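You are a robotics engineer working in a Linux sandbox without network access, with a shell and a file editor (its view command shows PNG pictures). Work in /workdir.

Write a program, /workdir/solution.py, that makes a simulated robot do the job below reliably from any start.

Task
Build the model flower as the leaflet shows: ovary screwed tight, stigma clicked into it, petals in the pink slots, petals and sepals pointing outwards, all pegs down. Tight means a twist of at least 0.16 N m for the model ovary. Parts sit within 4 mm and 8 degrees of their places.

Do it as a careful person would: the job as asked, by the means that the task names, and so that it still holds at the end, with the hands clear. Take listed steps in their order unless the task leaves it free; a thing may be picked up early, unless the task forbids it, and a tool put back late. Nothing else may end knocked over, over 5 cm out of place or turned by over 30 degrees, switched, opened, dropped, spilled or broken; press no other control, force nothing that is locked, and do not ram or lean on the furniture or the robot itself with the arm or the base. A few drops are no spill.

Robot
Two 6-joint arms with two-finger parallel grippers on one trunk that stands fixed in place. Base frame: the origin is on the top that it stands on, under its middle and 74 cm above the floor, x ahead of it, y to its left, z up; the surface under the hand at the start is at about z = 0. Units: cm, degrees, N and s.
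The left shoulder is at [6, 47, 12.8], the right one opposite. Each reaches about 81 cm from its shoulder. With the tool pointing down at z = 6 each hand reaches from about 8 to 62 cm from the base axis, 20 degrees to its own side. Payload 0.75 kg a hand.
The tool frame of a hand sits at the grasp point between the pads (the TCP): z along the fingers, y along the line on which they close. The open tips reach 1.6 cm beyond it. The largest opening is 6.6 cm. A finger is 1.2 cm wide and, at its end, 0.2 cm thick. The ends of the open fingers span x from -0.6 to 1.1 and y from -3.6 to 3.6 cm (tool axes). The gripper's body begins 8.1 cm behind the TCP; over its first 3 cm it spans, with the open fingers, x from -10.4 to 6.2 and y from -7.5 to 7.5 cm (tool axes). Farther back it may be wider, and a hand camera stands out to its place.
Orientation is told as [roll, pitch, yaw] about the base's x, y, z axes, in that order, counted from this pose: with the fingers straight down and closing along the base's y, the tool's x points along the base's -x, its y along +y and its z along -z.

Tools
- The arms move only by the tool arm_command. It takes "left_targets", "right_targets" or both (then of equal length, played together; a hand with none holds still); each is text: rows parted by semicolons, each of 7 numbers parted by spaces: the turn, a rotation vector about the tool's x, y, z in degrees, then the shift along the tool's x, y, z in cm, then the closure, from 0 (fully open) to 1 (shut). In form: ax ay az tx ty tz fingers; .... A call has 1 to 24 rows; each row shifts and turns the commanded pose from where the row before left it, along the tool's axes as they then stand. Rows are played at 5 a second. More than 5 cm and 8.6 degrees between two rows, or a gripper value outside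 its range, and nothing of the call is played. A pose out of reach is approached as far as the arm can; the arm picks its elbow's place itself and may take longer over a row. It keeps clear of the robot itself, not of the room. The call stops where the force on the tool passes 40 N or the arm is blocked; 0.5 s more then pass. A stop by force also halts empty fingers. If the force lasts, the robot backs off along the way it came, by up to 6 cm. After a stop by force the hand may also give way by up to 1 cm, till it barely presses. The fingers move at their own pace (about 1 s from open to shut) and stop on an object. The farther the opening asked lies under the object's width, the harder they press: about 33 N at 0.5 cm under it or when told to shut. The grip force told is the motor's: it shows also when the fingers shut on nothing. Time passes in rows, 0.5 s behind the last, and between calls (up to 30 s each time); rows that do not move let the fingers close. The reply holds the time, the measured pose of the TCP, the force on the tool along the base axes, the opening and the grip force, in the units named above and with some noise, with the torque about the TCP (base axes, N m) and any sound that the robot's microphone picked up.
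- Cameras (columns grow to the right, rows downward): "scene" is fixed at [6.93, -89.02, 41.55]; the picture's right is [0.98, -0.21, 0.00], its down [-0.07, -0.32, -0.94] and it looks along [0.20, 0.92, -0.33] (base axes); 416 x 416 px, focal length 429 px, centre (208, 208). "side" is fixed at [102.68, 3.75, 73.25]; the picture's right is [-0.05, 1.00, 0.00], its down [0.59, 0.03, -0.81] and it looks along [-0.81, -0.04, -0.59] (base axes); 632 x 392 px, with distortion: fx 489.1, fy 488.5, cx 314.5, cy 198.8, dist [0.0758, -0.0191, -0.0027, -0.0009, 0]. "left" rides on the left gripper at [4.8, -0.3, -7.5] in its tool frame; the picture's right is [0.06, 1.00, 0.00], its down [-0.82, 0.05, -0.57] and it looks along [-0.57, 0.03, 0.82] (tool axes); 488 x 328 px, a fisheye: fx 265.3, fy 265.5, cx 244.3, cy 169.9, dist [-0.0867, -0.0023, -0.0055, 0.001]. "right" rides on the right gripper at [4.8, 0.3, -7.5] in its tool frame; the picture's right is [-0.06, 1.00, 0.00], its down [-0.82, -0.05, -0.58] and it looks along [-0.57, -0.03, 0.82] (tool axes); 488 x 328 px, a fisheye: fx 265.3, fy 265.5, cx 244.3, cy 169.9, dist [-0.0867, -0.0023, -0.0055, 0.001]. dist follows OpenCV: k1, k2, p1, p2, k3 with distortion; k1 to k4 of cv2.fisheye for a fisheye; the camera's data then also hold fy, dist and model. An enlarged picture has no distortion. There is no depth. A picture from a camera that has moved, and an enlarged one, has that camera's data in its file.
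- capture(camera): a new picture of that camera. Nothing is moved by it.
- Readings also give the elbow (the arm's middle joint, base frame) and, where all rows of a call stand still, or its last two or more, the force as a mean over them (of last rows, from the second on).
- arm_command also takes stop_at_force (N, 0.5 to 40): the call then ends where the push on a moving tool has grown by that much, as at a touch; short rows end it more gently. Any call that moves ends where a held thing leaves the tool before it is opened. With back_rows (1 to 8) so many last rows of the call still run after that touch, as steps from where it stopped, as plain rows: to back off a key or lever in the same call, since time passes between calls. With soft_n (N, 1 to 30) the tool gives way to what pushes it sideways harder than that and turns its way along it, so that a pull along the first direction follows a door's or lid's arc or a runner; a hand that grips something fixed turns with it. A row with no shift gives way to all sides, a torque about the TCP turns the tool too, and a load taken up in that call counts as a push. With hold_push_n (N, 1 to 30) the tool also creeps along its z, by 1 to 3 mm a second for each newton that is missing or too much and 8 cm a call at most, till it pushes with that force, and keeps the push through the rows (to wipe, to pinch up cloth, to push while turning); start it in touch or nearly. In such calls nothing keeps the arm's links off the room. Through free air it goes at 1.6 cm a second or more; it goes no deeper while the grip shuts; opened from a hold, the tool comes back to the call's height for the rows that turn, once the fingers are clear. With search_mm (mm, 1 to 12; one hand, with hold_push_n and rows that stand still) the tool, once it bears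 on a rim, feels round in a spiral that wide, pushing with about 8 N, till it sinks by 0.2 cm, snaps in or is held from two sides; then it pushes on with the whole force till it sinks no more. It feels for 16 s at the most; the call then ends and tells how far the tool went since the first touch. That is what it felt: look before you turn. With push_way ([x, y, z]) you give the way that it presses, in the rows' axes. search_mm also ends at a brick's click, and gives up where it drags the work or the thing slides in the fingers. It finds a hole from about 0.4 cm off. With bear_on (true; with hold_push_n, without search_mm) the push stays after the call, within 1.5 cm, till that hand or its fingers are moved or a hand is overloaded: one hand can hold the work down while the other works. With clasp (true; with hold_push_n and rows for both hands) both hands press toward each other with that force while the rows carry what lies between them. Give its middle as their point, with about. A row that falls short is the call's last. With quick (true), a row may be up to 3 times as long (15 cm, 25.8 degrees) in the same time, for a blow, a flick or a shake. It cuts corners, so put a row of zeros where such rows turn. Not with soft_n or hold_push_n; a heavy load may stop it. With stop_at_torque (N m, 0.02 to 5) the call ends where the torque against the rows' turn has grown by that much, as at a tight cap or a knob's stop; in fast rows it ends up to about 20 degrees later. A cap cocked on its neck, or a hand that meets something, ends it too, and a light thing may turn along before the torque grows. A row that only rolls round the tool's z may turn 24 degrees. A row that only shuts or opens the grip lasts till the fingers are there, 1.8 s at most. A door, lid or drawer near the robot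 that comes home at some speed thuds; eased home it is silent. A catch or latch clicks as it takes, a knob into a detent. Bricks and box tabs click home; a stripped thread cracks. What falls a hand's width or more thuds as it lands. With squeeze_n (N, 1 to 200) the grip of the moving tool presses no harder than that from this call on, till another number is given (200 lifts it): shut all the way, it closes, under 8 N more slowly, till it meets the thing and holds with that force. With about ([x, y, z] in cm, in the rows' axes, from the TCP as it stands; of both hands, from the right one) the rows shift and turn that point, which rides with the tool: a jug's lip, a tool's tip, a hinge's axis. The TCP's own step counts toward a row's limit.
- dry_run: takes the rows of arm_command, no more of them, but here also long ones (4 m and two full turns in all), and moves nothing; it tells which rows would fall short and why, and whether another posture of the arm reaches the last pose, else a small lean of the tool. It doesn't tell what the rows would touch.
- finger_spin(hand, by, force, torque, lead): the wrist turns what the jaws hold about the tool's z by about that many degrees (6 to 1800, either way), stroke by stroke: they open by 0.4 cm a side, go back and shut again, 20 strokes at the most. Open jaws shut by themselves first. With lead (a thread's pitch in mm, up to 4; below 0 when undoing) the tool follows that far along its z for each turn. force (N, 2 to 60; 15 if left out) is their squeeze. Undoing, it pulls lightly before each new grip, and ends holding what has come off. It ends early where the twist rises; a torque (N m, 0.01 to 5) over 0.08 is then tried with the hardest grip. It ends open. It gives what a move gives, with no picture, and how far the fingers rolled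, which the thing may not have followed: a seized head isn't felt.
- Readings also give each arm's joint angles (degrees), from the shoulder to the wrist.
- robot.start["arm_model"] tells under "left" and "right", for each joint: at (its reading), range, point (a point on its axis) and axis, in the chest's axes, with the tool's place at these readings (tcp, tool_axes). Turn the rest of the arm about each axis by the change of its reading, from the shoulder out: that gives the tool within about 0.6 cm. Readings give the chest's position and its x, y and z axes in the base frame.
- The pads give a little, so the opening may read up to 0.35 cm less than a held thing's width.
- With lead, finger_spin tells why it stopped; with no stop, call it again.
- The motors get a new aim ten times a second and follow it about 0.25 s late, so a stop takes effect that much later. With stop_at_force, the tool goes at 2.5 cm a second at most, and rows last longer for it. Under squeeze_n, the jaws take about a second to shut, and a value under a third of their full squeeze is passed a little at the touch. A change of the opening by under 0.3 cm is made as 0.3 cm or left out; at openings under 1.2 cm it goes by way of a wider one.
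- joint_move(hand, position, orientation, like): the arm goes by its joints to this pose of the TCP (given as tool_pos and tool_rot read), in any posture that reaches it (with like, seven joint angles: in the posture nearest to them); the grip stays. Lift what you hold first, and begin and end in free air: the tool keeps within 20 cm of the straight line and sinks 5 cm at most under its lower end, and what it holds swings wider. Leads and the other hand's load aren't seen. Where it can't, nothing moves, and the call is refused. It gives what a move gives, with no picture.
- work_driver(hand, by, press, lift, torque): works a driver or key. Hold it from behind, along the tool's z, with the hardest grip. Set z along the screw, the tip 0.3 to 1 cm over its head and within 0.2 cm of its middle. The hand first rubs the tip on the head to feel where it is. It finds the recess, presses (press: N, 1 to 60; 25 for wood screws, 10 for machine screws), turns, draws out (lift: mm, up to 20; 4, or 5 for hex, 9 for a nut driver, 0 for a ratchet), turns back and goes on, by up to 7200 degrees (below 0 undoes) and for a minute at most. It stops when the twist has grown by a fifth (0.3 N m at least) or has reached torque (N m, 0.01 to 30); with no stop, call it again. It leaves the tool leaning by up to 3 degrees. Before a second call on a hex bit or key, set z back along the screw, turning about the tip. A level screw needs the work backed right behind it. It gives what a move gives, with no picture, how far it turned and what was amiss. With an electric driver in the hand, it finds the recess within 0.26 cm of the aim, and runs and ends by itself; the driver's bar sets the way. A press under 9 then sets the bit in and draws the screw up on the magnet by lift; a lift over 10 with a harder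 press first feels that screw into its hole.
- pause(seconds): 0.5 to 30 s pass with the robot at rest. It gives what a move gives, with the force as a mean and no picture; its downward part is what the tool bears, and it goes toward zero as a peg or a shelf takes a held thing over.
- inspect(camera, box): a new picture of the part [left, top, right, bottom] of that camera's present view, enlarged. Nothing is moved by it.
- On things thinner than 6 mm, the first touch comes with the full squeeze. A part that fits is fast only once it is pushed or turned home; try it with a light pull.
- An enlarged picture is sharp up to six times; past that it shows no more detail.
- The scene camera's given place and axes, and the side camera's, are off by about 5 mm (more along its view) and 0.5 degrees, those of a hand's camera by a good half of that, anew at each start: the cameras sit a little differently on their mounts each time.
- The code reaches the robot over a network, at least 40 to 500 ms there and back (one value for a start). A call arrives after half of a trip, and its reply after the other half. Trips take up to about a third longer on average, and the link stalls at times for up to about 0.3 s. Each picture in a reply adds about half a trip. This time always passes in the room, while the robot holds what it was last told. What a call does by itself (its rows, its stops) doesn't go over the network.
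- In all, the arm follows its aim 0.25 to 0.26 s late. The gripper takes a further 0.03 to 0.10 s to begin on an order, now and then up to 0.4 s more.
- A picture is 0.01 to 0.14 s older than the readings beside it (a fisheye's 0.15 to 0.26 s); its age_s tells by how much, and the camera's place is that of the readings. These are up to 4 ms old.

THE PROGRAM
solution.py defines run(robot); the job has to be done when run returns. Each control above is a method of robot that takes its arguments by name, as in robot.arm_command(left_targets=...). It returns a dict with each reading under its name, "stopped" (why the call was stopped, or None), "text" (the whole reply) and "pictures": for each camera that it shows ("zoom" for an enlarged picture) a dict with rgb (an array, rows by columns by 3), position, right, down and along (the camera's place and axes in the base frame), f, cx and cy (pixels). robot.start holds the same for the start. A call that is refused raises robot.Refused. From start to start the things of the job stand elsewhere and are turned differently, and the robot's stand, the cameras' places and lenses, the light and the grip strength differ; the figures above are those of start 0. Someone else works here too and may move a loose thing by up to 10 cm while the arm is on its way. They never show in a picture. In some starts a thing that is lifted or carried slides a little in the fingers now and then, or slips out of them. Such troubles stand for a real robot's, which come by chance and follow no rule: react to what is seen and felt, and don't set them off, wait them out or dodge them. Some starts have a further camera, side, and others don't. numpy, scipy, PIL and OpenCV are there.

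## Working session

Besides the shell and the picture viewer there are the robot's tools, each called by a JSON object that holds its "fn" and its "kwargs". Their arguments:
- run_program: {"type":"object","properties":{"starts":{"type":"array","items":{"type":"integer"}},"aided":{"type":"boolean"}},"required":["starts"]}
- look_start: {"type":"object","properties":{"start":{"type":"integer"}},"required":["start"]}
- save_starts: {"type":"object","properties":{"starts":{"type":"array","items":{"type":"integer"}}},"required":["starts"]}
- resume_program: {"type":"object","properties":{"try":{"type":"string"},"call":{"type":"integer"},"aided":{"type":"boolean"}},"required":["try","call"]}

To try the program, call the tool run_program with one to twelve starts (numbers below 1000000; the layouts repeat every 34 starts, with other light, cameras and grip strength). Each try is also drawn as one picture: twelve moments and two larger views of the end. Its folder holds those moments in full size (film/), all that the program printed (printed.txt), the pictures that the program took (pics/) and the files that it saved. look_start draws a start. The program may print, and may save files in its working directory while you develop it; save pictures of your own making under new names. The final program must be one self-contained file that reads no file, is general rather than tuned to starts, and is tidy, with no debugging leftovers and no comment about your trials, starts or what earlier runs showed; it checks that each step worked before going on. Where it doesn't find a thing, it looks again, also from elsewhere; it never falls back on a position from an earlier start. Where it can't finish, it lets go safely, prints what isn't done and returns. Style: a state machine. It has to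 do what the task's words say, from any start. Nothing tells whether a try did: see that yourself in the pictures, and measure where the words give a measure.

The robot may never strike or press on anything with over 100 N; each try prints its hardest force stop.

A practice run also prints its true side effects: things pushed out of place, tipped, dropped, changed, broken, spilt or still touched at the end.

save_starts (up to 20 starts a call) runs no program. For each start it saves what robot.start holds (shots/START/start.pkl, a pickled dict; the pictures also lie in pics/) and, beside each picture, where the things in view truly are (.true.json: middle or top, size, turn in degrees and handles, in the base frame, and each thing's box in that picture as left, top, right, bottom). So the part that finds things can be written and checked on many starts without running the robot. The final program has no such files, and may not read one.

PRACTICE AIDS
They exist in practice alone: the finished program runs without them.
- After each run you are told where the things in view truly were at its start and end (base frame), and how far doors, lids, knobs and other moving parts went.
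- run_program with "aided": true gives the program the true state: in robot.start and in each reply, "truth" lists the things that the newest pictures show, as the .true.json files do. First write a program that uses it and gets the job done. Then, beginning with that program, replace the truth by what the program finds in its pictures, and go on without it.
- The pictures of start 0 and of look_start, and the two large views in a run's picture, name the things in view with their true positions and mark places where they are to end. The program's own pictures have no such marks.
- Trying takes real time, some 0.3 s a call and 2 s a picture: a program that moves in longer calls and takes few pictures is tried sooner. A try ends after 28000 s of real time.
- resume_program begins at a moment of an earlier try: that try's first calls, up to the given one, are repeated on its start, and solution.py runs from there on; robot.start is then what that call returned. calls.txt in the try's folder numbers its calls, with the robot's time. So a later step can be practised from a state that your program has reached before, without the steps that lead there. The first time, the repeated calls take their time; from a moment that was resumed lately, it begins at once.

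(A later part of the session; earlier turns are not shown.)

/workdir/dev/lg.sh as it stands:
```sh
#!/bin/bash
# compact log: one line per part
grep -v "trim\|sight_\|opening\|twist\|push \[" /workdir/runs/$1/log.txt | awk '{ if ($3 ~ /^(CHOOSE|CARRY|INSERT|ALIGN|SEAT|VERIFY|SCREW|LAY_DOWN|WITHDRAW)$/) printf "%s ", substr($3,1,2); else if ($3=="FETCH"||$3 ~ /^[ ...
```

{"fn": "run_program", "kwargs": {"starts": [4249,4281,4312,4344,4377,4410,4426,4457,4490,4523,4565,4609]}}

```text
start 4249: the program ran to its end; ended at 1069 s after 594 calls; force stops 0; side effects: none; picture: runs/053_start4249/film.png
truly, at the start (base frame, cm): flower model stand middle [33.8, 6.9, 6.3], turned -47.0 degrees; model petal middle [23.9, 48.2, 0.5], turned 81.0 degrees; model sepal middle [26.3, -13.6, 2.0], turned -88.0 degrees; model stamen middle [41.7, -13.2, 4.8], turned -88.0 degrees; model petal middle [27.4, 33.5, 2.8], turned -90.0 degrees; model sepal middle [26.4, -18.6, 2.0], turned -88.0 degrees; model stamen middle [41.8, -18.2, 4.8], turned -88.0 degrees; model petal middle [27.4, 24.9, 2.8], turned -90.0 degrees; model sepal middle [26.6, -23.6, 2.0], turned -88.0 degrees; model stamen middle [42.0, -23.2, 4.8], turned -88.0 degrees; model petal middle [38.4, 42.1, 2.8], turned -90.0 degrees; model sepal middle [15.8, -23.8, 0.9], turned -170.0 degrees; model stamen middle [42.1, -28.2, 4.8], turned -88.0 degrees; model petal middle [38.4, 33.5, 2.8], turned -90.0 degrees; model sepal middle [27.3, -35.6, 2.0], turned -5.0 degrees; model stamen middle [42.3, -33.2, 4.8], turned -88.0 degrees
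truly, at the end (base frame, cm): flower model stand middle [33.8, 6.9, 6.3], turned -48.0 degrees; model petal middle [30.1, 15.0, 12.2], turned 24.0 degrees; model sepal middle [42.0, 7.8, 11.4], turned -84.0 degrees; model stamen middle [30.9, 8.5, 14.2], turned 61.0 degrees; model petal middle [41.5, 2.4, 12.2], turned -120.0 degrees; model sepal middle [35.4, 15.0, 11.4], turned -12.0 degrees; model stamen middle [35.1, 3.8, 14.2], turned -49.0 degrees; model petal middle [32.0, -1.9, 12.2], turned 168.0 degrees; model sepal middle [26.6, 11.0, 11.4], turned 60.0 degrees; model stamen middle [31.4, 4.6, 14.2], turned 101.0 degrees; model petal middle [40.3, 12.9, 12.2], turned -48.0 degrees; model sepal middle [27.7, 1.2, 11.4], turned 132.0 degrees; model stamen middle [34.5, 10.1, 14.2], turned 170.0 degrees; model petal middle [24.9, 5.8, 12.2], turned 96.0 degrees; model sepal middle [37.2, -0.7, 11.4], turned -156.0 degrees; model stamen middle [37.1, 7.2, 14.2], turned -82.0 degrees
the flower is built
t 1069.2 calls 594 pics 136

start 4281: the program ran to its end; ended at 867 s after 542 calls; force stops 0; side effects: none; picture: runs/053_start4281/film.png
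truly, at the start (base frame, cm): flower model stand middle [32.3, -1.9, 6.3], turned -6.0 degrees; model petal middle [26.6, 34.0, 2.8], turned -85.0 degrees; model sepal middle [26.6, -20.7, 2.0], turned -91.0 degrees; model stamen middle [42.1, -20.9, 4.8], turned -91.0 degrees; model petal middle [27.4, 25.5, 2.8], turned -85.0 degrees; model sepal middle [26.6, -25.7, 2.0], turned -91.0 degrees; model stamen middle [42.0, -25.9, 4.8], turned -91.0 degrees; model petal middle [28.1, 16.9, 2.8], turned -85.0 degrees; model sepal middle [9.2, -26.5, 0.9], turned 88.0 degrees; model stamen middle [41.9, -30.9, 4.8], turned -91.0 degrees; model petal middle [37.6, 35.0, 2.8], turned -85.0 degrees; model sepal middle [12.8, -33.6, 0.9], turned 77.0 degrees; model stamen middle [41.8, -35.9, 4.8], turned -91.0 degrees; model petal middle [38.3, 26.4, 2.8], turned -85.0 degrees; model sepal middle [26.4, -40.7, 2.0], turned -91.0 degrees; model stamen middle [41.8, -40.9, 4.8], turned -91.0 degrees
truly, at the end (base frame, cm): flower model stand middle [32.2, -1.8, 6.3], turned -7.0 degrees; model petal middle [24.2, 1.9, 12.2], turned 65.0 degrees; model sepal middle [37.9, 4.2, 11.4], turned -43.0 degrees; model stamen middle [30.6, 1.0, 14.2], turned 179.0 degrees; model petal middle [33.3, 7.0, 12.2], turned -7.0 degrees; model sepal middle [39.8, -5.3, 11.4], turned -115.0 degrees; model stamen middle [31.8, -5.1, 14.2], turned -171.0 degrees; model petal middle [41.0, -0.2, 12.2], turned -79.0 degrees; model sepal middle [28.2, 5.4, 11.4], turned 29.0 degrees; model stamen middle [34.5, 0.6, 14.2], turned -148.0 degrees; model petal middle [36.6, -9.6, 12.2], turned -151.0 degrees; model sepal middle [31.2, -10.1, 11.4], turned 173.0 degrees; model stamen middle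 [29.0, -2.5, 14.2], turned 55.0 degrees; model petal middle [26.2, -8.4, 12.2], turned 137.0 degrees; model sepal middle [24.1, -3.4, 11.4], turned 101.0 degrees; model stamen middle [35.2, -3.2, 14.2], turned -176.0 degrees
the flower is built
t 867.1 calls 542 pics 128

start 4312: the program ran to its end; ended at 923 s after 545 calls; force stops 0; side effects: none; picture: runs/053_start4312/film.png
truly, at the start (base frame, cm): flower model stand middle [30.3, 0.2, 6.3], turned 104.0 degrees; model petal middle [23.3, 37.6, 2.8], turned -89.0 degrees; model sepal middle [32.5, -14.4, 1.2], turned -90.0 degrees; model stamen middle [43.8, -22.8, 4.8], turned -97.0 degrees; model petal middle [23.5, 29.0, 2.8], turned -89.0 degrees; model sepal middle [25.5, -17.9, 1.9], turned -73.0 degrees; model stamen middle [43.2, -27.8, 4.8], turned -97.0 degrees; model petal middle [23.8, 20.4, 2.8], turned -89.0 degrees; model sepal middle [27.3, -31.0, 2.0], turned -97.0 degrees; model stamen middle [42.6, -32.8, 4.8], turned -97.0 degrees; model petal middle [38.7, 40.8, 1.4], turned -157.0 degrees; model sepal middle [12.4, -26.7, 0.9], turned 47.0 degrees; model stamen middle [42.1, -37.7, 4.8], turned -97.0 degrees; model petal middle [39.8, 25.7, 1.4], turned 116.0 degrees; model sepal middle [35.2, -43.7, 1.9], turned 1.0 degrees; model stamen middle [41.5, -42.7, 4.8], turned -97.0 degrees
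truly, at the end (base frame, cm): flower model stand middle [30.3, 0.2, 6.3], turned 104.0 degrees; model petal middle [21.6, -2.0, 12.2], turned 104.0 degrees; model sepal middle [24.9, -6.2, 11.4], turned 140.0 degrees; model stamen middle [27.2, 1.4, 14.2], turned 106.0 degrees; model petal middle [36.0, 7.0, 12.2], turned -40.0 degrees; model sepal middle [30.8, 8.4, 11.4], turned -4.0 degrees; model stamen middle [28.2, -2.3, 14.2], turned 119.0 degrees; model petal middle [25.5, 7.8, 12.2], turned 32.0 degrees; model sepal middle [34.7, -6.8, 11.4], turned -148.0 degrees; model stamen middle [30.5, 3.5, 14.2], turned 34.0 degrees; model petal middle [38.6, -3.1, 12.2], turned -112.0 degrees; model sepal middle [38.3, 2.2, 11.4], turned -76.0 degrees; model stamen middle [32.0, -2.6, 14.2], turned 42.0 degrees; model petal middle [29.7, -8.7, 12.2], turned 176.0 degrees; model sepal middle [22.6, 3.3, 11.4], turned 68.0 degrees; model stamen middle [33.5, 1.0, 14.2], turned 82.0 degrees
the flower is built
t 922.5 calls 545 pics 127

start 4344: the program ran to its end; ended at 958 s after 566 calls; force stops 0; side effects: none; picture: runs/053_start4344/film.png
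truly, at the start (base frame, cm): flower model stand middle [25.4, 1.9, 6.3], turned -29.0 degrees; model petal middle [24.3, 40.5, 2.8], turned -93.0 degrees; model sepal middle [22.3, -14.1, 2.0], turned -89.0 degrees; model stamen middle [37.7, -13.9, 4.8], turned -89.0 degrees; model petal middle [23.8, 31.9, 2.8], turned -93.0 degrees; model sepal middle [22.3, -19.1, 2.0], turned -89.0 degrees; model stamen middle [37.7, -18.9, 4.8], turned -89.0 degrees; model petal middle [23.4, 23.3, 2.8], turned -93.0 degrees; model sepal middle [10.6, -34.0, 0.9], turned -164.0 degrees; model stamen middle [37.8, -23.9, 4.8], turned -89.0 degrees; model petal middle [37.9, 43.3, 1.4], turned -131.0 degrees; model sepal middle [22.5, -29.1, 2.0], turned -89.0 degrees; model stamen middle [37.9, -28.9, 4.8], turned -89.0 degrees; model petal middle [34.8, 31.3, 2.8], turned -93.0 degrees; model sepal middle [21.4, -39.3, 1.5], turned -19.0 degrees; model stamen middle [37.9, -33.9, 4.8], turned -89.0 degrees
truly, at the end (base frame, cm): flower model stand middle [25.4, 1.9, 6.3], turned -29.0 degrees; model petal middle [19.4, 8.5, 12.2], turned 43.0 degrees; model sepal middle [32.9, 5.4, 11.4], turned -65.0 degrees; model stamen middle [27.7, -0.5, 14.2], turned 132.0 degrees; model petal middle [17.3, -1.9, 12.2], turned 115.0 degrees; model sepal middle [17.3, 3.5, 11.4], turned 79.0 degrees; model stamen middle [28.4, 3.3, 14.2], turned 68.0 degrees; model petal middle [29.8, 9.7, 12.2], turned -29.0 degrees; model sepal middle [24.4, 10.2, 11.4], turned 7.0 degrees; model stamen middle [22.2, 2.6, 14.2], turned 123.0 degrees; model petal middle [34.2, 0.2, 12.2], turned -101.0 degrees; model sepal middle [31.1, -4.1, 11.4], turned -137.0 degrees; model stamen middle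 [25.0, 5.2, 14.2], turned -173.0 degrees; model petal middle [26.5, -6.9, 12.2], turned -173.0 degrees; model sepal middle [21.4, -5.3, 11.4], turned 151.0 degrees; model stamen middle [23.8, -0.9, 14.2], turned -58.0 degrees
the flower is built
t 957.6 calls 566 pics 129

start 4377: the program ran to its end; ended at 762 s after 533 calls; force stops 0; side effects: none; picture: runs/053_start4377/film.png
truly, at the start (base frame, cm): flower model stand middle [33.4, 4.9, 6.3], turned -1.0 degrees; model petal middle [24.6, 40.1, 2.8], turned -83.0 degrees; model sepal middle [26.7, -17.8, 2.0], turned -85.0 degrees; model stamen middle [42.0, -16.5, 4.8], turned -85.0 degrees; model petal middle [25.7, 31.5, 2.8], turned -83.0 degrees; model sepal middle [36.7, -13.9, 1.8], turned 152.0 degrees; model stamen middle [42.4, -21.5, 4.8], turned -85.0 degrees; model petal middle [28.1, 20.7, 1.4], turned -28.0 degrees; model sepal middle [20.1, -26.0, 1.6], turned -49.0 degrees; model stamen middle [42.8, -26.5, 4.8], turned -85.0 degrees; model petal middle [35.5, 41.4, 2.8], turned -83.0 degrees; model sepal middle [11.9, -26.2, 0.9], turned -113.0 degrees; model stamen middle [43.2, -31.5, 4.8], turned -85.0 degrees; model petal middle [36.6, 32.9, 2.8], turned -83.0 degrees; model sepal middle [28.3, -37.7, 2.0], turned -85.0 degrees; model stamen middle [43.7, -36.5, 4.8], turned -85.0 degrees
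truly, at the end (base frame, cm): flower model stand middle [33.4, 4.9, 6.3], turned -1.0 degrees; model petal middle [42.0, 7.4, 12.2], turned -73.0 degrees; model sepal middle [28.7, 11.7, 11.4], turned 35.0 degrees; model stamen middle [36.6, 3.8, 14.2], turned 169.0 degrees; model petal middle [25.0, 7.8, 12.2], turned 71.0 degrees; model sepal middle [25.5, 2.5, 11.4], turned 107.0 degrees; model stamen middle [33.4, 1.6, 14.2], turned 67.0 degrees; model petal middle [33.6, 13.8, 12.2], turned -1.0 degrees; model sepal middle [41.3, 2.2, 11.4], turned -109.0 degrees; model stamen middle [35.4, 7.5, 14.2], turned 13.0 degrees; model petal middle [28.0, -2.3, 12.2], turned 143.0 degrees; model sepal middle [38.4, 11.5, 11.4], turned -37.0 degrees; model stamen middle [30.3, 3.9, 14.2], turned 68.0 degrees; model petal middle [38.5, -2.4, 12.2], turned -145.0 degrees; model sepal middle [33.2, -3.4, 11.4], turned 179.0 degrees; model stamen middle [31.5, 7.6, 14.2], turned 145.0 degrees
the flower is built
t 762.3 calls 533 pics 128

start 4410: the program ran to its end; ended at 941 s after 519 calls; force stops 0; side effects: none; picture: runs/053_start4410/film.png
truly, at the start (base frame, cm): flower model stand middle [26.9, 1.5, 6.3], turned 127.0 degrees; model petal middle [19.9, 42.0, 0.5], turned 149.0 degrees; model sepal middle [26.1, -21.5, 2.0], turned -90.0 degrees; model stamen middle [41.5, -21.5, 4.8], turned -90.0 degrees; model petal middle [28.7, 29.7, 2.8], turned -87.0 degrees; model sepal middle [26.1, -26.5, 2.0], turned -90.0 degrees; model stamen middle [41.5, -26.5, 4.8], turned -90.0 degrees; model petal middle [29.2, 21.1, 2.8], turned -87.0 degrees; model sepal middle [26.1, -31.5, 2.0], turned -90.0 degrees; model stamen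 middle [41.5, -31.5, 4.8], turned -90.0 degrees; model petal middle [39.2, 38.9, 2.8], turned -87.0 degrees; model sepal middle [26.1, -36.5, 2.0], turned -90.0 degrees; model stamen middle [41.5, -36.5, 4.8], turned -90.0 degrees; model petal middle [39.7, 30.3, 2.8], turned -87.0 degrees; model sepal middle [26.1, -41.5, 2.0], turned -90.0 degrees; model stamen middle [41.5, -41.5, 4.8], turned -90.0 degrees
truly, at the end (base frame, cm): flower model stand middle [26.9, 1.6, 6.3], turned 127.0 degrees; model petal middle [29.5, 10.1, 12.2], turned -17.0 degrees; model sepal middle [33.5, 6.5, 11.4], turned -53.0 degrees; model stamen middle [23.6, 1.5, 14.2], turned 153.0 degrees; model petal middle [29.8, -6.9, 12.2], turned -161.0 degrees; model sepal middle [24.5, -6.4, 11.4], turned 163.0 degrees; model stamen middle [25.9, 4.7, 14.2], turned 60.0 degrees; model petal middle [19.6, 6.7, 12.2], turned 55.0 degrees; model sepal middle [24.3, 9.4, 11.4], turned 19.0 degrees; model stamen middle [29.6, 3.5, 14.2], turned 59.0 degrees; model petal middle [35.8, 1.6, 12.2], turned -89.0 degrees; model sepal middle [18.6, 1.5, 11.4], turned 91.0 degrees; model stamen middle [29.6, -0.3, 14.2], turned -156.0 degrees; model petal middle [19.8, -3.8, 12.2], turned 127.0 degrees; model sepal middle [33.7, -3.2, 11.4], turned -125.0 degrees; model stamen middle [25.9, -1.6, 14.2], turned -153.0 degrees
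the flower is built
t 940.5 calls 519 pics 125

start 4426: the program ran to its end; ended at 848 s after 567 calls; force stops 0; side effects: none; picture: runs/053_start4426/film.png
truly, at the start (base frame, cm): flower model stand middle [27.7, -2.2, 6.3], turned 85.0 degrees; model petal middle [25.6, 41.5, 1.4], turned -125.0 degrees; model sepal middle [23.8, -16.5, 1.5], turned 164.0 degrees; model stamen middle [43.6, -19.6, 4.8], turned -86.0 degrees; model petal middle [26.9, 28.8, 2.8], turned -94.0 degrees; model sepal middle [28.6, -25.7, 2.0], turned -86.0 degrees; model stamen middle [44.0, -24.6, 4.8], turned -86.0 degrees; model petal middle [26.4, 20.2, 2.8], turned -94.0 degrees; model sepal middle [14.2, -34.9, 0.9], turned 69.0 degrees; model stamen middle [44.3, -29.6, 4.8], turned -86.0 degrees; model petal middle [38.4, 36.7, 2.8], turned -94.0 degrees; model sepal middle [10.4, -28.1, 0.9], turned 102.0 degrees; model stamen middle [44.7, -34.6, 4.8], turned -86.0 degrees; model petal middle [37.9, 28.1, 2.8], turned -94.0 degrees; model sepal middle [36.7, -47.9, 1.2], turned 105.0 degrees; model stamen middle [45.0, -39.6, 4.8], turned -86.0 degrees
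truly, at the end (base frame, cm): flower model stand middle [27.6, -2.2, 6.3], turned 85.0 degrees; model petal middle [24.1, -10.4, 12.2], turned 157.0 degrees; model sepal middle [21.4, 3.2, 11.4], turned 49.0 degrees; model stamen middle [28.3, -5.5, 14.2], turned -75.0 degrees; model petal middle [34.3, -8.2, 12.2], turned -131.0 degrees; model sepal middle [20.5, -6.4, 11.4], turned 121.0 degrees; model stamen middle [29.0, 0.8, 14.2], turned -155.0 degrees; model petal middle [25.7, 6.5, 12.2], turned 13.0 degrees; model sepal middle [29.5, -10.3, 11.4], turned -167.0 degrees; model stamen middle [30.9, -2.5, 14.2], turned -93.0 degrees; model petal middle [18.7, -1.4, 12.2], turned 85.0 degrees; model sepal middle [35.9, -3.0, 11.4], turned -95.0 degrees; model stamen middle [25.1, 0.0, 14.2], turned 125.0 degrees; model petal middle [35.3, 2.3, 12.2], turned -59.0 degrees; model sepal middle [30.9, 5.4, 11.4], turned -23.0 degrees; model stamen middle [24.8, -3.9, 14.2], turned 124.0 degrees
the flower is built
t 848.0 calls 567 pics 132

start 4457: the program ran to its end; ended at 819 s after 542 calls; force stops 0; side effects: none; picture: runs/053_start4457/film.png
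truly, at the start (base frame, cm): flower model stand middle [30.3, 5.7, 6.3], turned -121.0 degrees; model petal middle [24.1, 43.0, 2.8], turned -100.0 degrees; model sepal middle [28.6, -14.0, 2.0], turned -138.0 degrees; model stamen middle [36.5, -16.5, 4.8], turned -90.0 degrees; model petal middle [22.7, 34.5, 2.8], turned -100.0 degrees; model sepal middle [21.1, -21.5, 2.0], turned -90.0 degrees; model stamen middle [36.5, -21.5, 4.8], turned -90.0 degrees; model petal middle [21.2, 26.0, 2.8], turned -100.0 degrees; model sepal middle [4.8, -23.5, 0.9], turned 65.0 degrees; model stamen middle [36.5, -26.5, 4.8], turned -90.0 degrees; model petal middle [39.4, 43.2, 1.4], turned 169.0 degrees; model sepal middle [11.6, -30.7, 0.9], turned 0.0 degrees; model stamen middle [36.5, -31.5, 4.8], turned -90.0 degrees; model petal middle [33.5, 32.7, 2.8], turned -100.0 degrees; model sepal middle [36.1, -41.6, 1.5], turned 6.0 degrees; model stamen middle [36.5, -36.5, 4.8], turned -90.0 degrees
truly, at the end (base frame, cm): flower model stand middle [30.3, 5.7, 6.3], turned -121.0 degrees; model petal middle [37.1, 11.5, 12.2], turned -49.0 degrees; model sepal middle [38.6, 6.4, 11.4], turned -85.0 degrees; model stamen middle [27.8, 3.5, 14.2], turned 177.0 degrees; model petal middle [38.0, 1.0, 12.2], turned -121.0 degrees; model sepal middle [33.5, -2.0, 11.4], turned -157.0 degrees; model stamen middle [31.6, 2.6, 14.2], turned -171.0 degrees; model petal middle [26.9, 13.9, 12.2], turned 23.0 degrees; model sepal middle [32.2, 13.7, 11.4], turned -13.0 degrees; model stamen middle [31.1, 8.9, 14.2], turned -34.0 degrees; model petal middle [21.4, 4.9, 12.2], turned 95.0 degrees; model sepal middle [24.1, 0.3, 11.4], turned 131.0 degrees; model stamen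 middle [27.5, 7.4, 14.2], turned -151.0 degrees; model petal middle [28.3, -3.0, 12.2], turned 167.0 degrees; model sepal middle [23.2, 10.0, 11.4], turned 59.0 degrees; model stamen middle [33.6, 5.9, 14.2], turned -144.0 degrees
the flower is built
t 819.1 calls 542 pics 127

start 4490: the program ran to its end; ended at 741 s after 513 calls; force stops 0; side effects: none; picture: runs/053_start4490/film.png
truly, at the start (base frame, cm): flower model stand middle [28.3, 1.1, 6.3], turned -132.0 degrees; model petal middle [27.5, 37.1, 2.8], turned -90.0 degrees; model sepal middle [27.3, -18.6, 2.0], turned -92.0 degrees; model stamen middle [42.7, -19.2, 4.8], turned -92.0 degrees; model petal middle [27.5, 28.5, 2.8], turned -90.0 degrees; model sepal middle [27.2, -23.6, 2.0], turned -92.0 degrees; model stamen middle [42.6, -24.2, 4.8], turned -92.0 degrees; model petal middle [27.5, 19.9, 2.8], turned -90.0 degrees; model sepal middle [18.0, -28.6, 0.9], turned 179.0 degrees; model stamen middle [42.4, -29.2, 4.8], turned -92.0 degrees; model petal middle [38.5, 37.1, 2.8], turned -90.0 degrees; model sepal middle [26.8, -33.6, 2.0], turned -92.0 degrees; model stamen middle [42.2, -34.2, 4.8], turned -92.0 degrees; model petal middle [38.5, 28.5, 2.8], turned -90.0 degrees; model sepal middle [45.7, -41.2, 1.5], turned 88.0 degrees; model stamen middle [42.0, -39.2, 4.8], turned -92.0 degrees
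truly, at the end (base frame, cm): flower model stand middle [28.4, 1.1, 6.3], turned -133.0 degrees; model petal middle [36.2, 5.4, 12.2], turned -61.0 degrees; model sepal middle [21.1, -2.9, 11.4], turned 119.0 degrees; model stamen middle [26.0, 3.3, 14.2], turned 133.0 degrees; model petal middle [24.6, -7.0, 12.2], turned 155.0 degrees; model sepal middle [29.9, -7.0, 11.4], turned -169.0 degrees; model stamen middle [29.8, 4.1, 14.2], turned -73.0 degrees; model petal middle [19.5, 2.3, 12.2], turned 83.0 degrees; model sepal middle [36.6, 0.1, 11.4], turned -97.0 degrees; model stamen middle [28.9, -2.1, 14.2], turned 113.0 degrees; model petal middle [34.9, -5.0, 12.2], turned -133.0 degrees; model sepal middle [22.3, 6.8, 11.4], turned 47.0 degrees; model stamen middle [31.6, 0.7, 14.2], turned -98.0 degrees; model petal middle [26.7, 9.9, 12.2], turned 11.0 degrees; model sepal middle [31.9, 8.6, 11.4], turned -25.0 degrees; model stamen middle [25.5, -0.5, 14.2], turned -91.0 degrees
the flower is built
t 740.8 calls 513 pics 130

start 4523: the program ran to its end; ended at 862 s after 542 calls; force stops 0; side effects: none; picture: runs/053_start4523/film.png
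truly, at the start (base frame, cm): flower model stand middle [34.4, 0.9, 6.3], turned -15.0 degrees; model petal middle [26.2, 39.5, 1.4], turned -174.0 degrees; model sepal middle [30.8, -19.5, 2.0], turned -179.0 degrees; model stamen middle [41.5, -21.5, 4.8], turned -90.0 degrees; model petal middle [27.1, 29.5, 2.8], turned -91.0 degrees; model sepal middle [42.2, -47.6, 1.5], turned -5.0 degrees; model stamen middle [41.5, -26.5, 4.8], turned -90.0 degrees; model petal middle [26.9, 20.9, 2.8], turned -91.0 degrees; model sepal middle [8.2, -30.2, 0.9], turned 92.0 degrees; model stamen middle [41.5, -31.5, 4.8], turned -90.0 degrees; model petal middle [38.4, 37.8, 2.8], turned -91.0 degrees; model sepal middle [15.9, -36.9, 0.9], turned 102.0 degrees; model stamen middle [41.5, -36.5, 4.8], turned -90.0 degrees; model petal middle [38.1, 29.2, 2.8], turned -91.0 degrees; model sepal middle [22.0, -44.8, 1.9], turned -136.0 degrees; model stamen middle [41.5, -41.5, 4.8], turned -90.0 degrees
truly, at the end (base frame, cm): flower model stand middle [34.4, 0.7, 6.3], turned -19.0 degrees; model petal middle [43.4, 0.4, 12.2], turned -91.0 degrees; model sepal middle [41.0, -4.4, 11.4], turned -127.0 degrees; model stamen middle [31.1, 0.7, 14.2], turned 120.0 degrees; model petal middle [27.3, 6.1, 12.2], turned 53.0 degrees; model sepal middle [41.2, 5.4, 11.4], turned -55.0 degrees; model stamen middle [33.3, -2.5, 14.2], turned 176.0 degrees; model petal middle [27.1, -4.4, 12.2], turned 125.0 degrees; model sepal middle [32.0, 8.6, 11.4], turned 17.0 degrees; model stamen middle [33.5, 3.8, 14.2], turned 47.0 degrees; model petal middle [37.4, 9.1, 12.2], turned -19.0 degrees; model sepal middle [31.7, -7.2, 11.4], turned 161.0 degrees; model stamen middle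 [37.1, -1.3, 14.2], turned 96.0 degrees; model petal middle [37.0, -7.9, 12.2], turned -163.0 degrees; model sepal middle [26.1, 0.9, 11.4], turned 89.0 degrees; model stamen middle [37.1, 2.5, 14.2], turned 64.0 degrees
the flower is built
t 862.3 calls 542 pics 126

start 4565: the program ran to its end; ended at 823 s after 572 calls; force stops 0; side effects: none; picture: runs/053_start4565/film.png
truly, at the start (base frame, cm): flower model stand middle [35.4, -2.7, 6.3], turned -117.0 degrees; model petal middle [22.4, 40.2, 1.4], turned 146.0 degrees; model sepal middle [26.1, -21.5, 2.0], turned -90.0 degrees; model stamen middle [41.5, -21.5, 4.8], turned -90.0 degrees; model petal middle [25.1, 29.2, 2.8], turned -87.0 degrees; model sepal middle [26.1, -26.5, 2.0], turned -90.0 degrees; model stamen middle [41.5, -26.5, 4.8], turned -90.0 degrees; model petal middle [27.5, 17.0, 1.4], turned -49.0 degrees; model sepal middle [26.1, -31.5, 2.0], turned -90.0 degrees; model stamen middle [41.5, -31.5, 4.8], turned -90.0 degrees; model petal middle [35.6, 38.4, 2.8], turned -87.0 degrees; model sepal middle [16.9, -30.4, 0.9], turned -100.0 degrees; model stamen middle [41.5, -36.5, 4.8], turned -90.0 degrees; model petal middle [36.0, 29.8, 2.8], turned -87.0 degrees; model sepal middle [26.1, -41.5, 2.0], turned -90.0 degrees; model stamen middle [41.5, -41.5, 4.8], turned -90.0 degrees
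truly, at the end (base frame, cm): flower model stand middle [35.4, -2.7, 6.3], turned -117.0 degrees; model petal middle [34.1, -11.6, 12.2], turned 171.0 degrees; model sepal middle [28.1, 1.0, 11.4], turned 63.0 degrees; model stamen middle [33.1, -5.1, 14.2], turned 29.0 degrees; model petal middle [41.8, 3.6, 12.2], turned -45.0 degrees; model sepal middle [43.6, -1.4, 11.4], turned -81.0 degrees; model stamen middle [32.5, -1.2, 14.2], turned 137.0 degrees; model petal middle [43.4, -6.8, 12.2], turned -117.0 degrees; model sepal middle [29.6, -8.6, 11.4], turned 135.0 degrees; model stamen middle [36.9, -5.7, 14.2], turned 121.0 degrees; model petal middle [26.6, -4.2, 12.2], turned 99.0 degrees; model sepal middle [36.7, 5.4, 11.4], turned -9.0 degrees; model stamen middle [36.0, 0.5, 14.2], turned 81.0 degrees; model petal middle [31.4, 5.2, 12.2], turned 27.0 degrees; model sepal middle [39.2, -10.1, 11.4], turned -153.0 degrees; model stamen middle [38.7, -2.2, 14.2], turned 40.0 degrees
the flower is built
t 823.0 calls 572 pics 136

start 4609: the program ran to its end; ended at 1018 s after 557 calls; force stops 0; side effects: none; picture: runs/053_start4609/film.png
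truly, at the start (base frame, cm): flower model stand middle [33.0, 0.8, 6.3], turned -150.0 degrees; model petal middle [24.4, 43.3, 2.8], turned -93.0 degrees; model sepal middle [22.8, -14.2, 2.0], turned 149.0 degrees; model stamen middle [36.5, -16.5, 4.8], turned -90.0 degrees; model petal middle [20.4, 35.0, 1.4], turned -90.0 degrees; model sepal middle [21.1, -21.5, 2.0], turned -90.0 degrees; model stamen middle [36.5, -21.5, 4.8], turned -90.0 degrees; model petal middle [23.4, 26.1, 2.8], turned -93.0 degrees; model sepal middle [8.7, -34.8, 0.9], turned 88.0 degrees; model stamen middle [36.5, -26.5, 4.8], turned -90.0 degrees; model petal middle [38.9, 43.8, 1.4], turned 74.0 degrees; model sepal middle [16.4, -27.2, 1.8], turned -88.0 degrees; model stamen middle [36.5, -31.5, 4.8], turned -90.0 degrees; model petal middle [34.9, 34.0, 2.8], turned -93.0 degrees; model sepal middle [21.1, -36.5, 2.0], turned -90.0 degrees; model stamen middle [36.5, -36.5, 4.8], turned -90.0 degrees
truly, at the end (base frame, cm): flower model stand middle [33.0, 0.8, 6.3], turned -150.0 degrees; model petal middle [34.0, 9.6, 12.2], turned -6.0 degrees; model sepal middle [38.6, 6.9, 11.4], turned -42.0 degrees; model stamen middle [32.7, -2.5, 14.2], turned 23.0 degrees; model petal middle [24.9, 4.4, 12.2], turned 66.0 degrees; model sepal middle [28.9, 8.0, 11.4], turned 30.0 degrees; model stamen middle [31.4, 3.6, 14.2], turned 46.0 degrees; model petal middle [27.0, -5.9, 12.2], turned 138.0 degrees; model sepal middle [40.6, -2.6, 11.4], turned -114.0 degrees; model stamen middle [29.8, 0.1, 14.2], turned 161.0 degrees; model petal middle [37.5, -7.0, 12.2], turned -150.0 degrees; model sepal middle [24.9, -0.9, 11.4], turned 102.0 degrees; model stamen middle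 [36.0, -0.6, 14.2], turned 124.0 degrees; model petal middle [41.8, 2.6, 12.2], turned -78.0 degrees; model sepal middle [32.1, -7.5, 11.4], turned 174.0 degrees; model stamen middle [35.2, 3.2, 14.2], turned 76.0 degrees
the flower is built
t 1017.5 calls 557 pics 132
```

```bash
cd /workdir; cat dev/odd.sh; dev/odd.sh $(ls runs | grep ^053) | cut -c1-190; for r in runs/053*; do echo "$r twist $(grep ' twist' $r/log.txt | tail -1 | awk '{print $4}') snap $(grep -c -i 'snap\|click' $r/log.txt)"; done
```

```text
#!/bin/bash
# only the unusual lines of the compact log
for r in "$@"; do echo "== $r"; /workdir/dev/lg.sh $r 400 | sed 's/  */ /g' | grep -v "^$" | grep -vE "CA IN AL SE \{ [a-z]+ seated -?0\.[0-3][0-9]?\} VE CH $|CALIB|torque grew|END|SOUND heard: snap|\] PRESS $|TIGHTEN CH" | sed 's/Counter//; s/array//g' | cut -c1-230; done
== 053_start4249
[31 57] SURVEY { cpu 24.67} { missing {} boards 2 leaflet True} CH 
[52 100] FETCH ovary [44.4 21.6 3.9] [ 1. -0. -0.] left 0/90 6.92 RELAY CA LA CH 
[67 147] FETCH ovary [16.1 -7.5 1.8] [1. 0. 0.] right 0/50 1.89 CH 
[70 154] FETCH ovary [15.6 -7.4 1.9] [ 1. 0. -0.] right 0/60 2.32 CA IN AL SE { ovary seated 0.37} VE CH SC SC SC SC 
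[185 370] FETCH sepal [ 16.5 -24.2 0.8] [-0.3 0.1 0.9] right 0/0 0.6 CH 
[208 409] FETCH sepal [ 27.1 -19.1 2. ] [-0.1 0. 1. ] left -90/40 1.84 CA IN AL SE { sepal seated 1.31} WI IN AL SE { sepal seated 0.03} VE CH 
[287 540] FETCH petal [24.6 47.6 0.5] [-0.5 0.3 0.8] left 0/30 1.29 CA IN AL SE { petal seated 0.11} { interrupted: Stopped('out of reach')} { } 
[306 574] RECOVER 
[310 579] INSPECT { fitted ({'sepal': 5, 'petal': 2, 'ovary': 1}) loose [('petal', ([39.1, 41.6, 2.8])), ('petal', ([28.1, 33. , 2.7])), ('petal', ([39.3, 33. , 2.8])), ('stigma', ([ 13.8, -
[385 705] FETCH stigma [ 13.8 -32.1 0.9] [1. 0. 0.] right 0/120 8.27 RELAY CA LA CH 
[427 781] PRESS { push 2.9 [0.11 0.01 7.49] 1.08} { push 0.5 [0.08 0.06 7.51] 1.08} { push 3.2 [0.08 0.07 7.5 ] 1.08} { push 3.2 [0.06 0.09 7.51] 1.08} { push 3.9 [0.06 0.09 7.5 ] 1.08} { pu
[446 810] FETCH stamen [ 42.5 -13.6 4.8] [0. 0. 1.] right 0/20 2.31 CA IN AL SE { stamen seated 1.59} WI IN AL SE { stamen seated 0.5} VE CH 
[544 972] FETCH stamen [ 42.9 -28.7 4.8] [-0. 0. 1.] right 0/50 11.47 RELAY CA LA CH 
[582 1041] INSPECT { fitted ({'sepal': 5, 'petal': 5, 'stamen': 5, 'ovary': 1, 'stigma': 1}) loose []} { cpu 4.21} CH 
[593 1062] FINISH { the flower is built} { fitted ({'sepal': 5, 'petal': 5, 'stamen': 5, 'ovary': 1, 'stigma': 1}) loose []} 
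== 053_start4281
[31 51] SURVEY { cpu 23.7} { missing {} boards 2 leaflet True} CH 
[52 88] FETCH ovary [34.5 6.5 1.8] [ 1. 0. -0.] left 0/50 4.18 CA IN AL SE { ovary seated 0.41} VE CH SC SC SC SC 
[331 544] FETCH stigma [ 19.2 -38.2 0.9] [1. 0. 0.] right 0/120 18.57 RELAY CA LA CH 
[345 572] FETCH stigma [ 7.5 -14.3 1. ] [ 1. -0. -0.] right 0/90 7.44 RELAY CA LA CH 
[380 625] PRESS { push 6.9 [0. 0.04 7.53] 1.14} { push 5.4 [-0.01 0.01 7.52] 1.14} { push 9.0 [-0.02 -0. 7.51] 1.14} { push 9.9 [-0.04 -0.03 7.44] 1.14} { push 11.1 [-0.04 -0.03 7.43] 1.14} 
[395 646] FETCH stamen [ 41.7 -21.3 4.8] [0. 0. 1.] right 0/10 0.41 CA IN AL SE { stamen seated 0.49} VE CH 
[462 744] FETCH stamen [ 41.6 -26.3 4.8] [0. 0. 1.] right 0/0 0.02 CA IN AL SE { stamen seated 1.36} WI IN AL SE { stamen seated 1.36} WI IN AL SE { stamen seated 0.26} VE CH 
[530 842] INSPECT { fitted ({'sepal': 5, 'petal': 5, 'stamen': 5, 'ovary': 1, 'stigma': 1}) loose []} { cpu 4.03} CH 
[541 861] FINISH { the flower is built} { fitted ({'sepal': 5, 'petal': 5, 'stamen': 5, 'ovary': 1, 'stigma': 1}) loose []} 
== 053_start4312
[31 54] SURVEY { cpu 24.23} { missing {} boards 2 leaflet True} CH 
[52 96] FETCH ovary [47.6 10. 2. ] [ 1. -0. -0.] left 0/50 2.09 CA IN AL SE { ovary seated 0.4} VE CH SC SC SC SC 
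[184 343] FETCH sepal [ 35.6 -43.2 1.9] [-0. 0.2 1. ] right 0/10 0.15 CA IN AL SE { sepal seated 0.41} VE CH 
[209 381] FETCH sepal [ 32.9 -13.8 1.3] [-0.2 -0. -1. ] right -90/160 18.91 RELAY CA LA CH 
[223 408] FETCH sepal [ 20. -11.2 1.2] [-0.2 -0. -1. ] right 90/140 13.55 RELAY CA LA CH 
[303 541] FETCH petal [38.4 41.4 1.4] [-0.3 0.1 0.9] left 0/10 0.12 CA IN AL SE { petal seated -0.45} VE CH 
[330 582] FETCH petal [39.5 26.2 1.4] [-0.3 0.1 1. ] left 0/10 0.13 CA IN AL SE { petal seated 1.46} WI IN AL SE { petal seated 0.17} VE CH 
[402 691] PRESS { push 7.5 [0.03 0.03 7.19] 1.0} { push 8.7 [0.02 0.03 7.19] 1.0} { push 11.6 [0.02 0.03 7.18] 1.0} { push 16.6 [0. 0.01 7.18] 1.0} { push 13.5 [-0.06 -0.12 7.05] 0.91} { pus
[532 894] INSPECT { fitted ({'sepal': 5, 'petal': 5, 'stamen': 5, 'ovary': 1, 'stigma': 1}) loose []} { cpu 4.05} CH 
[544 916] FINISH { the flower is built} { fitted ({'sepal': 5, 'petal': 5, 'stamen': 5, 'ovary': 1, 'stigma': 1}) loose []} 
== 053_start4344
[31 55] SURVEY { cpu 24.28} { missing {} boards 2 leaflet True} CH 
[52 98] FETCH ovary [41. 16.2 2.1] [ 1. 0. -0.] left 0/105 7.27 RELAY CA LA CH 
[66 142] FETCH ovary [11.6 19.9 1.8] [ 1. -0. -0.] left 0/50 1.94 CA IN AL SE { ovary seated 0.36} VE CH SC SC SC SC 
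[227 418] FETCH sepal [ 21.4 -39.2 1.7] [ 0.2 -1. -0. ] right -90/90 11.16 RELAY CA LA CH 
[394 687] PRESS { push 10.1 [0.03 0. 7.21] 1.0} { push 11.5 [0.04 0.02 7.21] 1.0} { push 10.9 [0.04 0.01 7.21] 0.96} { push 14.8 [0.04 0. 7.2 ] 0.96} { push 13.6 [ 0.04 -0.09 7.03] 0.89} { p
[461 790] FETCH stamen [ 37.8 -18.8 4.8] [0. 0. 1.] right 0/10 0.44 CA IN AL SE { stamen seated 1.65} WI IN AL SE { stamen seated 0.65} VE CH 
[553 928] INSPECT { fitted ({'sepal': 5, 'petal': 5, 'stamen': 5, 'ovary': 1, 'stigma': 1}) loose []} CH 
[565 951] FINISH { the flower is built} { fitted ({'sepal': 5, 'petal': 5, 'stamen': 5, 'ovary': 1, 'stigma': 1}) loose []} 
== 053_start4377
[31 45] SURVEY { cpu 24.51} { missing {} boards 2 leaflet True} CH 
[52 79] FETCH ovary [37.2 25.2 3.9] [-0. 0. 1.] left 0/0 0.0 
[55 101] SURVEY { missing {} boards 2 leaflet True} CH 
[65 113] FETCH ovary [31.9 29.2 3.9] [ 0. -0. 1.] left 0/0 0.1 CA IN AL SE { ovary seated 0.35} VE CH SC SC SC SC 
[373 537] PRESS { push 3.2 [-0.01 0.04 7.57] 1.12} { push 4.6 [-0.03 0.02 7.53] 1.12} { push 0.0 [-0.07 0.07 7.53] 1.12} { push 1.5 [-0.07 0.06 7.52] 1.12} { push 10.3 [-0.06 0.04 7.51] 1.12
[486 684] FETCH stamen [ 43.9 -25.5 4.8] [0. 0. 1.] right 0/50 11.59 RELAY CA LA CH 
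[521 740] INSPECT { fitted ({'sepal': 5, 'petal': 5, 'stamen': 5, 'ovary': 1, 'stigma': 1}) loose []} CH 
[532 756] FINISH { the flower is built} { fitted ({'sepal': 5, 'petal': 5, 'stamen': 5, 'ovary': 1, 'stigma': 1}) loose []} 
== 053_start4410
[31 58] SURVEY { cpu 24.11} { missing {} boards 2 leaflet True} CH 
[52 102] FETCH ovary [39.8 18.8 3.7] [ 1. -0. -0.] left 0/60 3.62 CA IN AL SE { ovary seated 0.45} VE CH SC SC SC SC 
[312 577] FETCH petal [20.4 42. 0.4] [-0.5 0.2 0.8] left 0/60 7.43 RELAY CA LA CH 
[349 642] FETCH stigma [ 14.2 -27.7 0.8] [1. 0. 0.] right 0/90 7.33 RELAY CA LA CH 
[384 705] PRESS { push 1.5 [ 0. -0.02 7.31] 1.07} { push 2.5 [0.03 0. 7.31] 1.07} { push 9.0 [0.03 0.02 7.31] 1.07} { push 12.7 [0.05 0.1 7.27] 1.07} { push 13.1 [0.05 0.07 7.04] 0.97} 
[506 910] INSPECT { fitted ({'sepal': 5, 'petal': 5, 'stamen': 5, 'ovary': 1, 'stigma': 1}) loose []} CH 
[518 934] FINISH { the flower is built} { fitted ({'sepal': 5, 'petal': 5, 'stamen': 5, 'ovary': 1, 'stigma': 1}) loose []} 
== 053_start4426
[31 48] SURVEY { cpu 24.17} { missing {} boards 2 leaflet True} CH 
[52 84] FETCH ovary [35.7 21.3 3.7] [ 1. 0. -0.] left 0/50 1.88 CA IN AL SE { ovary seated 1.4} WI IN AL SE { ovary seated 0.44} VE CH SC SC SC SC 
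[191 321] FETCH sepal [ 36.6 -48.6 1.3] [-0.2 -0. -1. ] right 90/120 13.14 RELAY CA LA CH 
[224 374] FETCH sepal [ 23.9 -16.7 1.5] [ 0.2 -1. -0. ] right -90/105 14.18 RELAY CA LA CH 
[238 399] FETCH sepal [14.7 18.1 1.6] [ 0.3 -1. 0. ] left -90/50 5.67 CA IN AL SE { sepal seated 1.06} WI IN AL SE { sepal seated 0.01} VE CH 
[291 469] FETCH petal [27.6 28.5 2.8] [-0.1 0. 1. ] left 0/20 0.35 CA IN AL SE { petal seated 1.38} WI IN AL SE { petal seated 0.12} VE CH 
[412 631] PRESS { push 4.4 [-0.06 0.07 7.32] 0.99} { push 2.3 [-0.08 0.05 7.32] 0.99} { push 5.6 [-0.08 0.04 7.31] 0.99} { push 6.5 [-0.07 0.04 7.3 ] 0.99} { push 4.6 [-0.1 -0.08 7.29] 0.99}
[499 748] FETCH stamen [ 44.8 -35.2 4.8] [ 0. -0. 1.] right 0/10 0.09 CA IN AL SE { stamen seated 1.39} WI IN AL SE { stamen seated 0.06} VE CH 
[555 825] INSPECT { fitted ({'sepal': 5, 'petal': 5, 'stamen': 5, 'ovary': 1, 'stigma': 1}) loose []} CH 
[566 842] FINISH { the flower is built} { fitted ({'sepal': 5, 'petal': 5, 'stamen': 5, 'ovary': 1, 'stigma': 1}) loose []} 
== 053_start4457
[31 48] SURVEY { cpu 25.21} { missing {} boards 2 leaflet True} CH 
[52 85] FETCH ovary [36.1 24.6 3.7] [ 1. 0. -0.] left 0/90 6.92 RELAY CA LA CH 
[66 125] FETCH ovary [11.5 17.9 1.8] [ 1. -0. 0.] left 0/50 1.91 CH 
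[68 129] FETCH ovary [11.5 18.2 1.8] [ 1. -0. -0.] left 0/50 2.01 CA IN AL SE { ovary seated 0.4} VE CH SC SC SC SC 
[369 577] PRESS { push 0.6 [-0.05 0.15 7.32] 1.1} { push 2.9 [-0.05 0.15 7.31] 1.1} { push 1.4 [-0.05 0.16 7.31] 1.1} { push 4.6 [-0.05 0.17 7.3 ] 1.1} { push 6.2 [-0.07 0.19 7.3 ] 1.1} { pu
[484 730] FETCH stamen [ 37.9 -26.2 4.8] [0. 0. 1.] right 0/60 11.53 RELAY CA LA CH 
[530 795] INSPECT { fitted ({'sepal': 5, 'petal': 5, 'stamen': 5, 'ovary': 1, 'stigma': 1}) loose []} { cpu 4.26} CH 
[541 812] FINISH { the flower is built} { fitted ({'sepal': 5, 'petal': 5, 'stamen': 5, 'ovary': 1, 'stigma': 1}) loose []} 
== 053_start4490
[31 46] SURVEY { cpu 25.97} { missing {} boards 2 leaflet True} CH 
[52 79] FETCH ovary [42.6 20.9 3.8] [ 1. 0. -0.] left 0/50 1.91 CA IN AL SE { ovary seated 0.35} VE CH SC SC SC SC 
[130 233] FETCH sepal [ 44.9 -41.5 1.5] [0.3 1. 0.1] right -90/50 5.39 CH 
[193 315] FETCH sepal [ 44.7 -41.7 1.5] [0.2 1. 0. ] right -90/105 14.48 RELAY CA LA CH 
[332 501] FETCH stigma [ 10.1 -34.5 0.8] [1. 0. 0.] right 0/50 15.27 
[335 508] SURVEY { missing {} boards 2 leaflet True} CH 
[372 555] PRESS { push 0.1 [0. 0.1 7.36] 0.99} { push -0.3 [0. 0.1 7.35] 0.99} { push 0.0 [0. 0.1 7.29] 0.99} { push 10.3 [0.02 0.13 7.28] 0.99} { push 13.2 [0.02 0.14 7.28] 0.99} { push 14.
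[500 716] INSPECT { fitted ({'sepal': 5, 'petal': 5, 'stamen': 5, 'ovary': 1, 'stigma': 1}) loose []} { cpu 4.13} CH 
[512 735] FINISH { the flower is built} { fitted ({'sepal': 5, 'petal': 5, 'stamen': 5, 'ovary': 1, 'stigma': 1}) loose []} 
== 053_start4523
[31 51] SURVEY { cpu 23.33} { missing {} boards 2 leaflet True} CH 
[52 89] FETCH ovary [46.4 18.6 1.6] [ 0.9 0. -0.4] left 0/105 7.41 RELAY CA LA CH 
[67 133] FETCH ovary [12.1 7.6 1.8] [ 1. -0. -0.] right 0/50 1.88 CA IN AL SE { ovary seated 0.43} VE CH SC SC SC SC 
[163 298] FETCH sepal [ 21.9 -45.1 2. ] [0.1 0.1 1. ] right 90/40 3.29 CA IN AL SE { sepal seated 1.17} WI IN AL SE { sepal seated 0.0} VE CH 
[403 644] PRESS { push 1.3 [ 0.01 -0.12 7.34] 1.12} { push 0.1 [ 0.01 -0.17 7.32] 1.12} { push 2.7 [ 0.01 -0.17 7.32] 1.12} { push 3.5 [ 0.02 -0.19 7.3 ] 1.12} { push 7.0 [ 0.02 -0.18 7.29] 
[460 731] FETCH stamen [ 41.6 -21.9 4.8] [0. 0. 1.] right 0/10 0.08 CA IN AL SE { stamen seated 0.53} VE CH 
[529 833] INSPECT { fitted ({'sepal': 5, 'petal': 5, 'stamen': 5, 'ovary': 1, 'stigma': 1}) loose []} { cpu 4.16} CH 
[541 856] FINISH { the flower is built} { fitted ({'sepal': 5, 'petal': 5, 'stamen': 5, 'ovary': 1, 'stigma': 1}) loose []} 
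== 053_start4565
[31 48] SURVEY { cpu 24.54} { missing {} boards 2 leaflet True} CH 
[52 83] FETCH ovary [44.5 16.8 2. ] [ 1. -0. -0.1] left 0/75 9.15 RELAY CH 
[55 106] FETCH ovary [44.7 17. 1.6] [ 1. -0. -0.3] left 0/90 17.48 RELAY CA LA CH 
[73 133] FETCH ovary [14.5 7.8 1.9] [1. 0. 0.] left 0/50 1.85 CA IN AL SE { ovary seated 0.38} VE CH SC SC SC SC 
[192 329] FETCH sepal [ 26.3 -26.3 1.9] [-0.1 -0.1 1. ] right 0/20 0.33 CA IN AL SE { sepal seated 1.32} WI IN AL SE { sepal seated 0.11} VE CH 
[289 451] FETCH petal [22.1 40.2 1.4] [-0.3 -0.1 0.9] left 0/20 2.57 CA IN AL SE { petal seated 1.46} WI IN AL SE { petal seated 0.12} VE CH 
[366 548] FETCH stigma [ 7.3 -28.1 0.9] [1. 0. 0.] right 0/105 7.58 RELAY CA LA CH 
[400 598] PRESS { push 9.7 [0.07 0.04 7.43] 1.15} { push 5.2 [0.07 0.04 7.44] 1.13} { push 14.4 [0.07 0.01 7.42] 1.13} { push 16.3 [0.06 0.01 7.42] 1.13} { push 14.1 [0.05 0.01 7.42] 1.13} {
[465 684] FETCH stamen [ 41.9 -41.3 4.8] [-0. 0. 1.] right 0/10 0.81 CA IN AL SE { stamen seated 1.4} WI IN AL SE { stamen seated 0.16} VE CH 
[560 800] INSPECT { fitted ({'sepal': 5, 'petal': 5, 'stamen': 5, 'ovary': 1, 'stigma': 1}) loose []} { cpu 4.3} CH 
[571 817] FINISH { the flower is built} { fitted ({'sepal': 5, 'petal': 5, 'stamen': 5, 'ovary': 1, 'stigma': 1}) loose []} 
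== 053_start4609
[31 59] SURVEY { cpu 24.95} { missing {} boards 2 leaflet True} CH 
[52 103] FETCH ovary [42.8 11. 1.8] [ 0.9 0. -0.4] left 0/90 7.27 RELAY CA LA CH 
[66 150] FETCH ovary [15.4 16.1 1.8] [1. 0. 0.] left 0/50 1.86 CH 
[68 154] FETCH ovary [15.4 16.3 1.8] [ 1. 0. -0.1] left 0/50 1.97 CA IN AL SE { ovary seated 1.31} WI IN AL SE { ovary seated 0.41} VE CH SC SC SC SC 
[217 440] FETCH sepal [ 9. -34.9 0.9] [-0.3 -0. 0.9] right 90/40 6.49 CA IN AL SE { sepal seated 1.1} WI IN AL SE { sepal seated 0.03} VE CH 
[418 768] PRESS { push 1.2 [0.02 0.03 7.8 ] 1.26} { push 1.9 [0.03 0.03 7.79] 1.26} { push 6.2 [0.03 0.03 7.79] 1.26} { push 9.9 [0.04 0.03 7.78] 1.26} { push 11.2 [0.04 0.03 7.78] 1.26} { p
[544 987] INSPECT { fitted ({'sepal': 5, 'petal': 5, 'stamen': 5, 'ovary': 1, 'stigma': 1}) loose []} CH 
[556 1010] FINISH { the flower is built} { fitted ({'sepal': 5, 'petal': 5, 'stamen': 5, 'ovary': 1, 'stigma': 1}) loose []} 
runs/053_start4249 twist 0.22 snap 1
runs/053_start4281 twist 0.21 snap 1
runs/053_start4312 twist 0.29 snap 1
runs/053_start4344 twist 0.2 snap 1
runs/053_start4377 twist 0.27 snap 1
runs/053_start4410 twist 0.27 snap 1
runs/053_start4426 twist 0.27 snap 1
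runs/053_start4457 twist 0.25 snap 1
runs/053_start4490 twist 0.24 snap 1
runs/053_start4523 twist 0.27 snap 1
runs/053_start4565 twist 0.28 snap 1
runs/053_start4609 twist 0.37 snap 1
```

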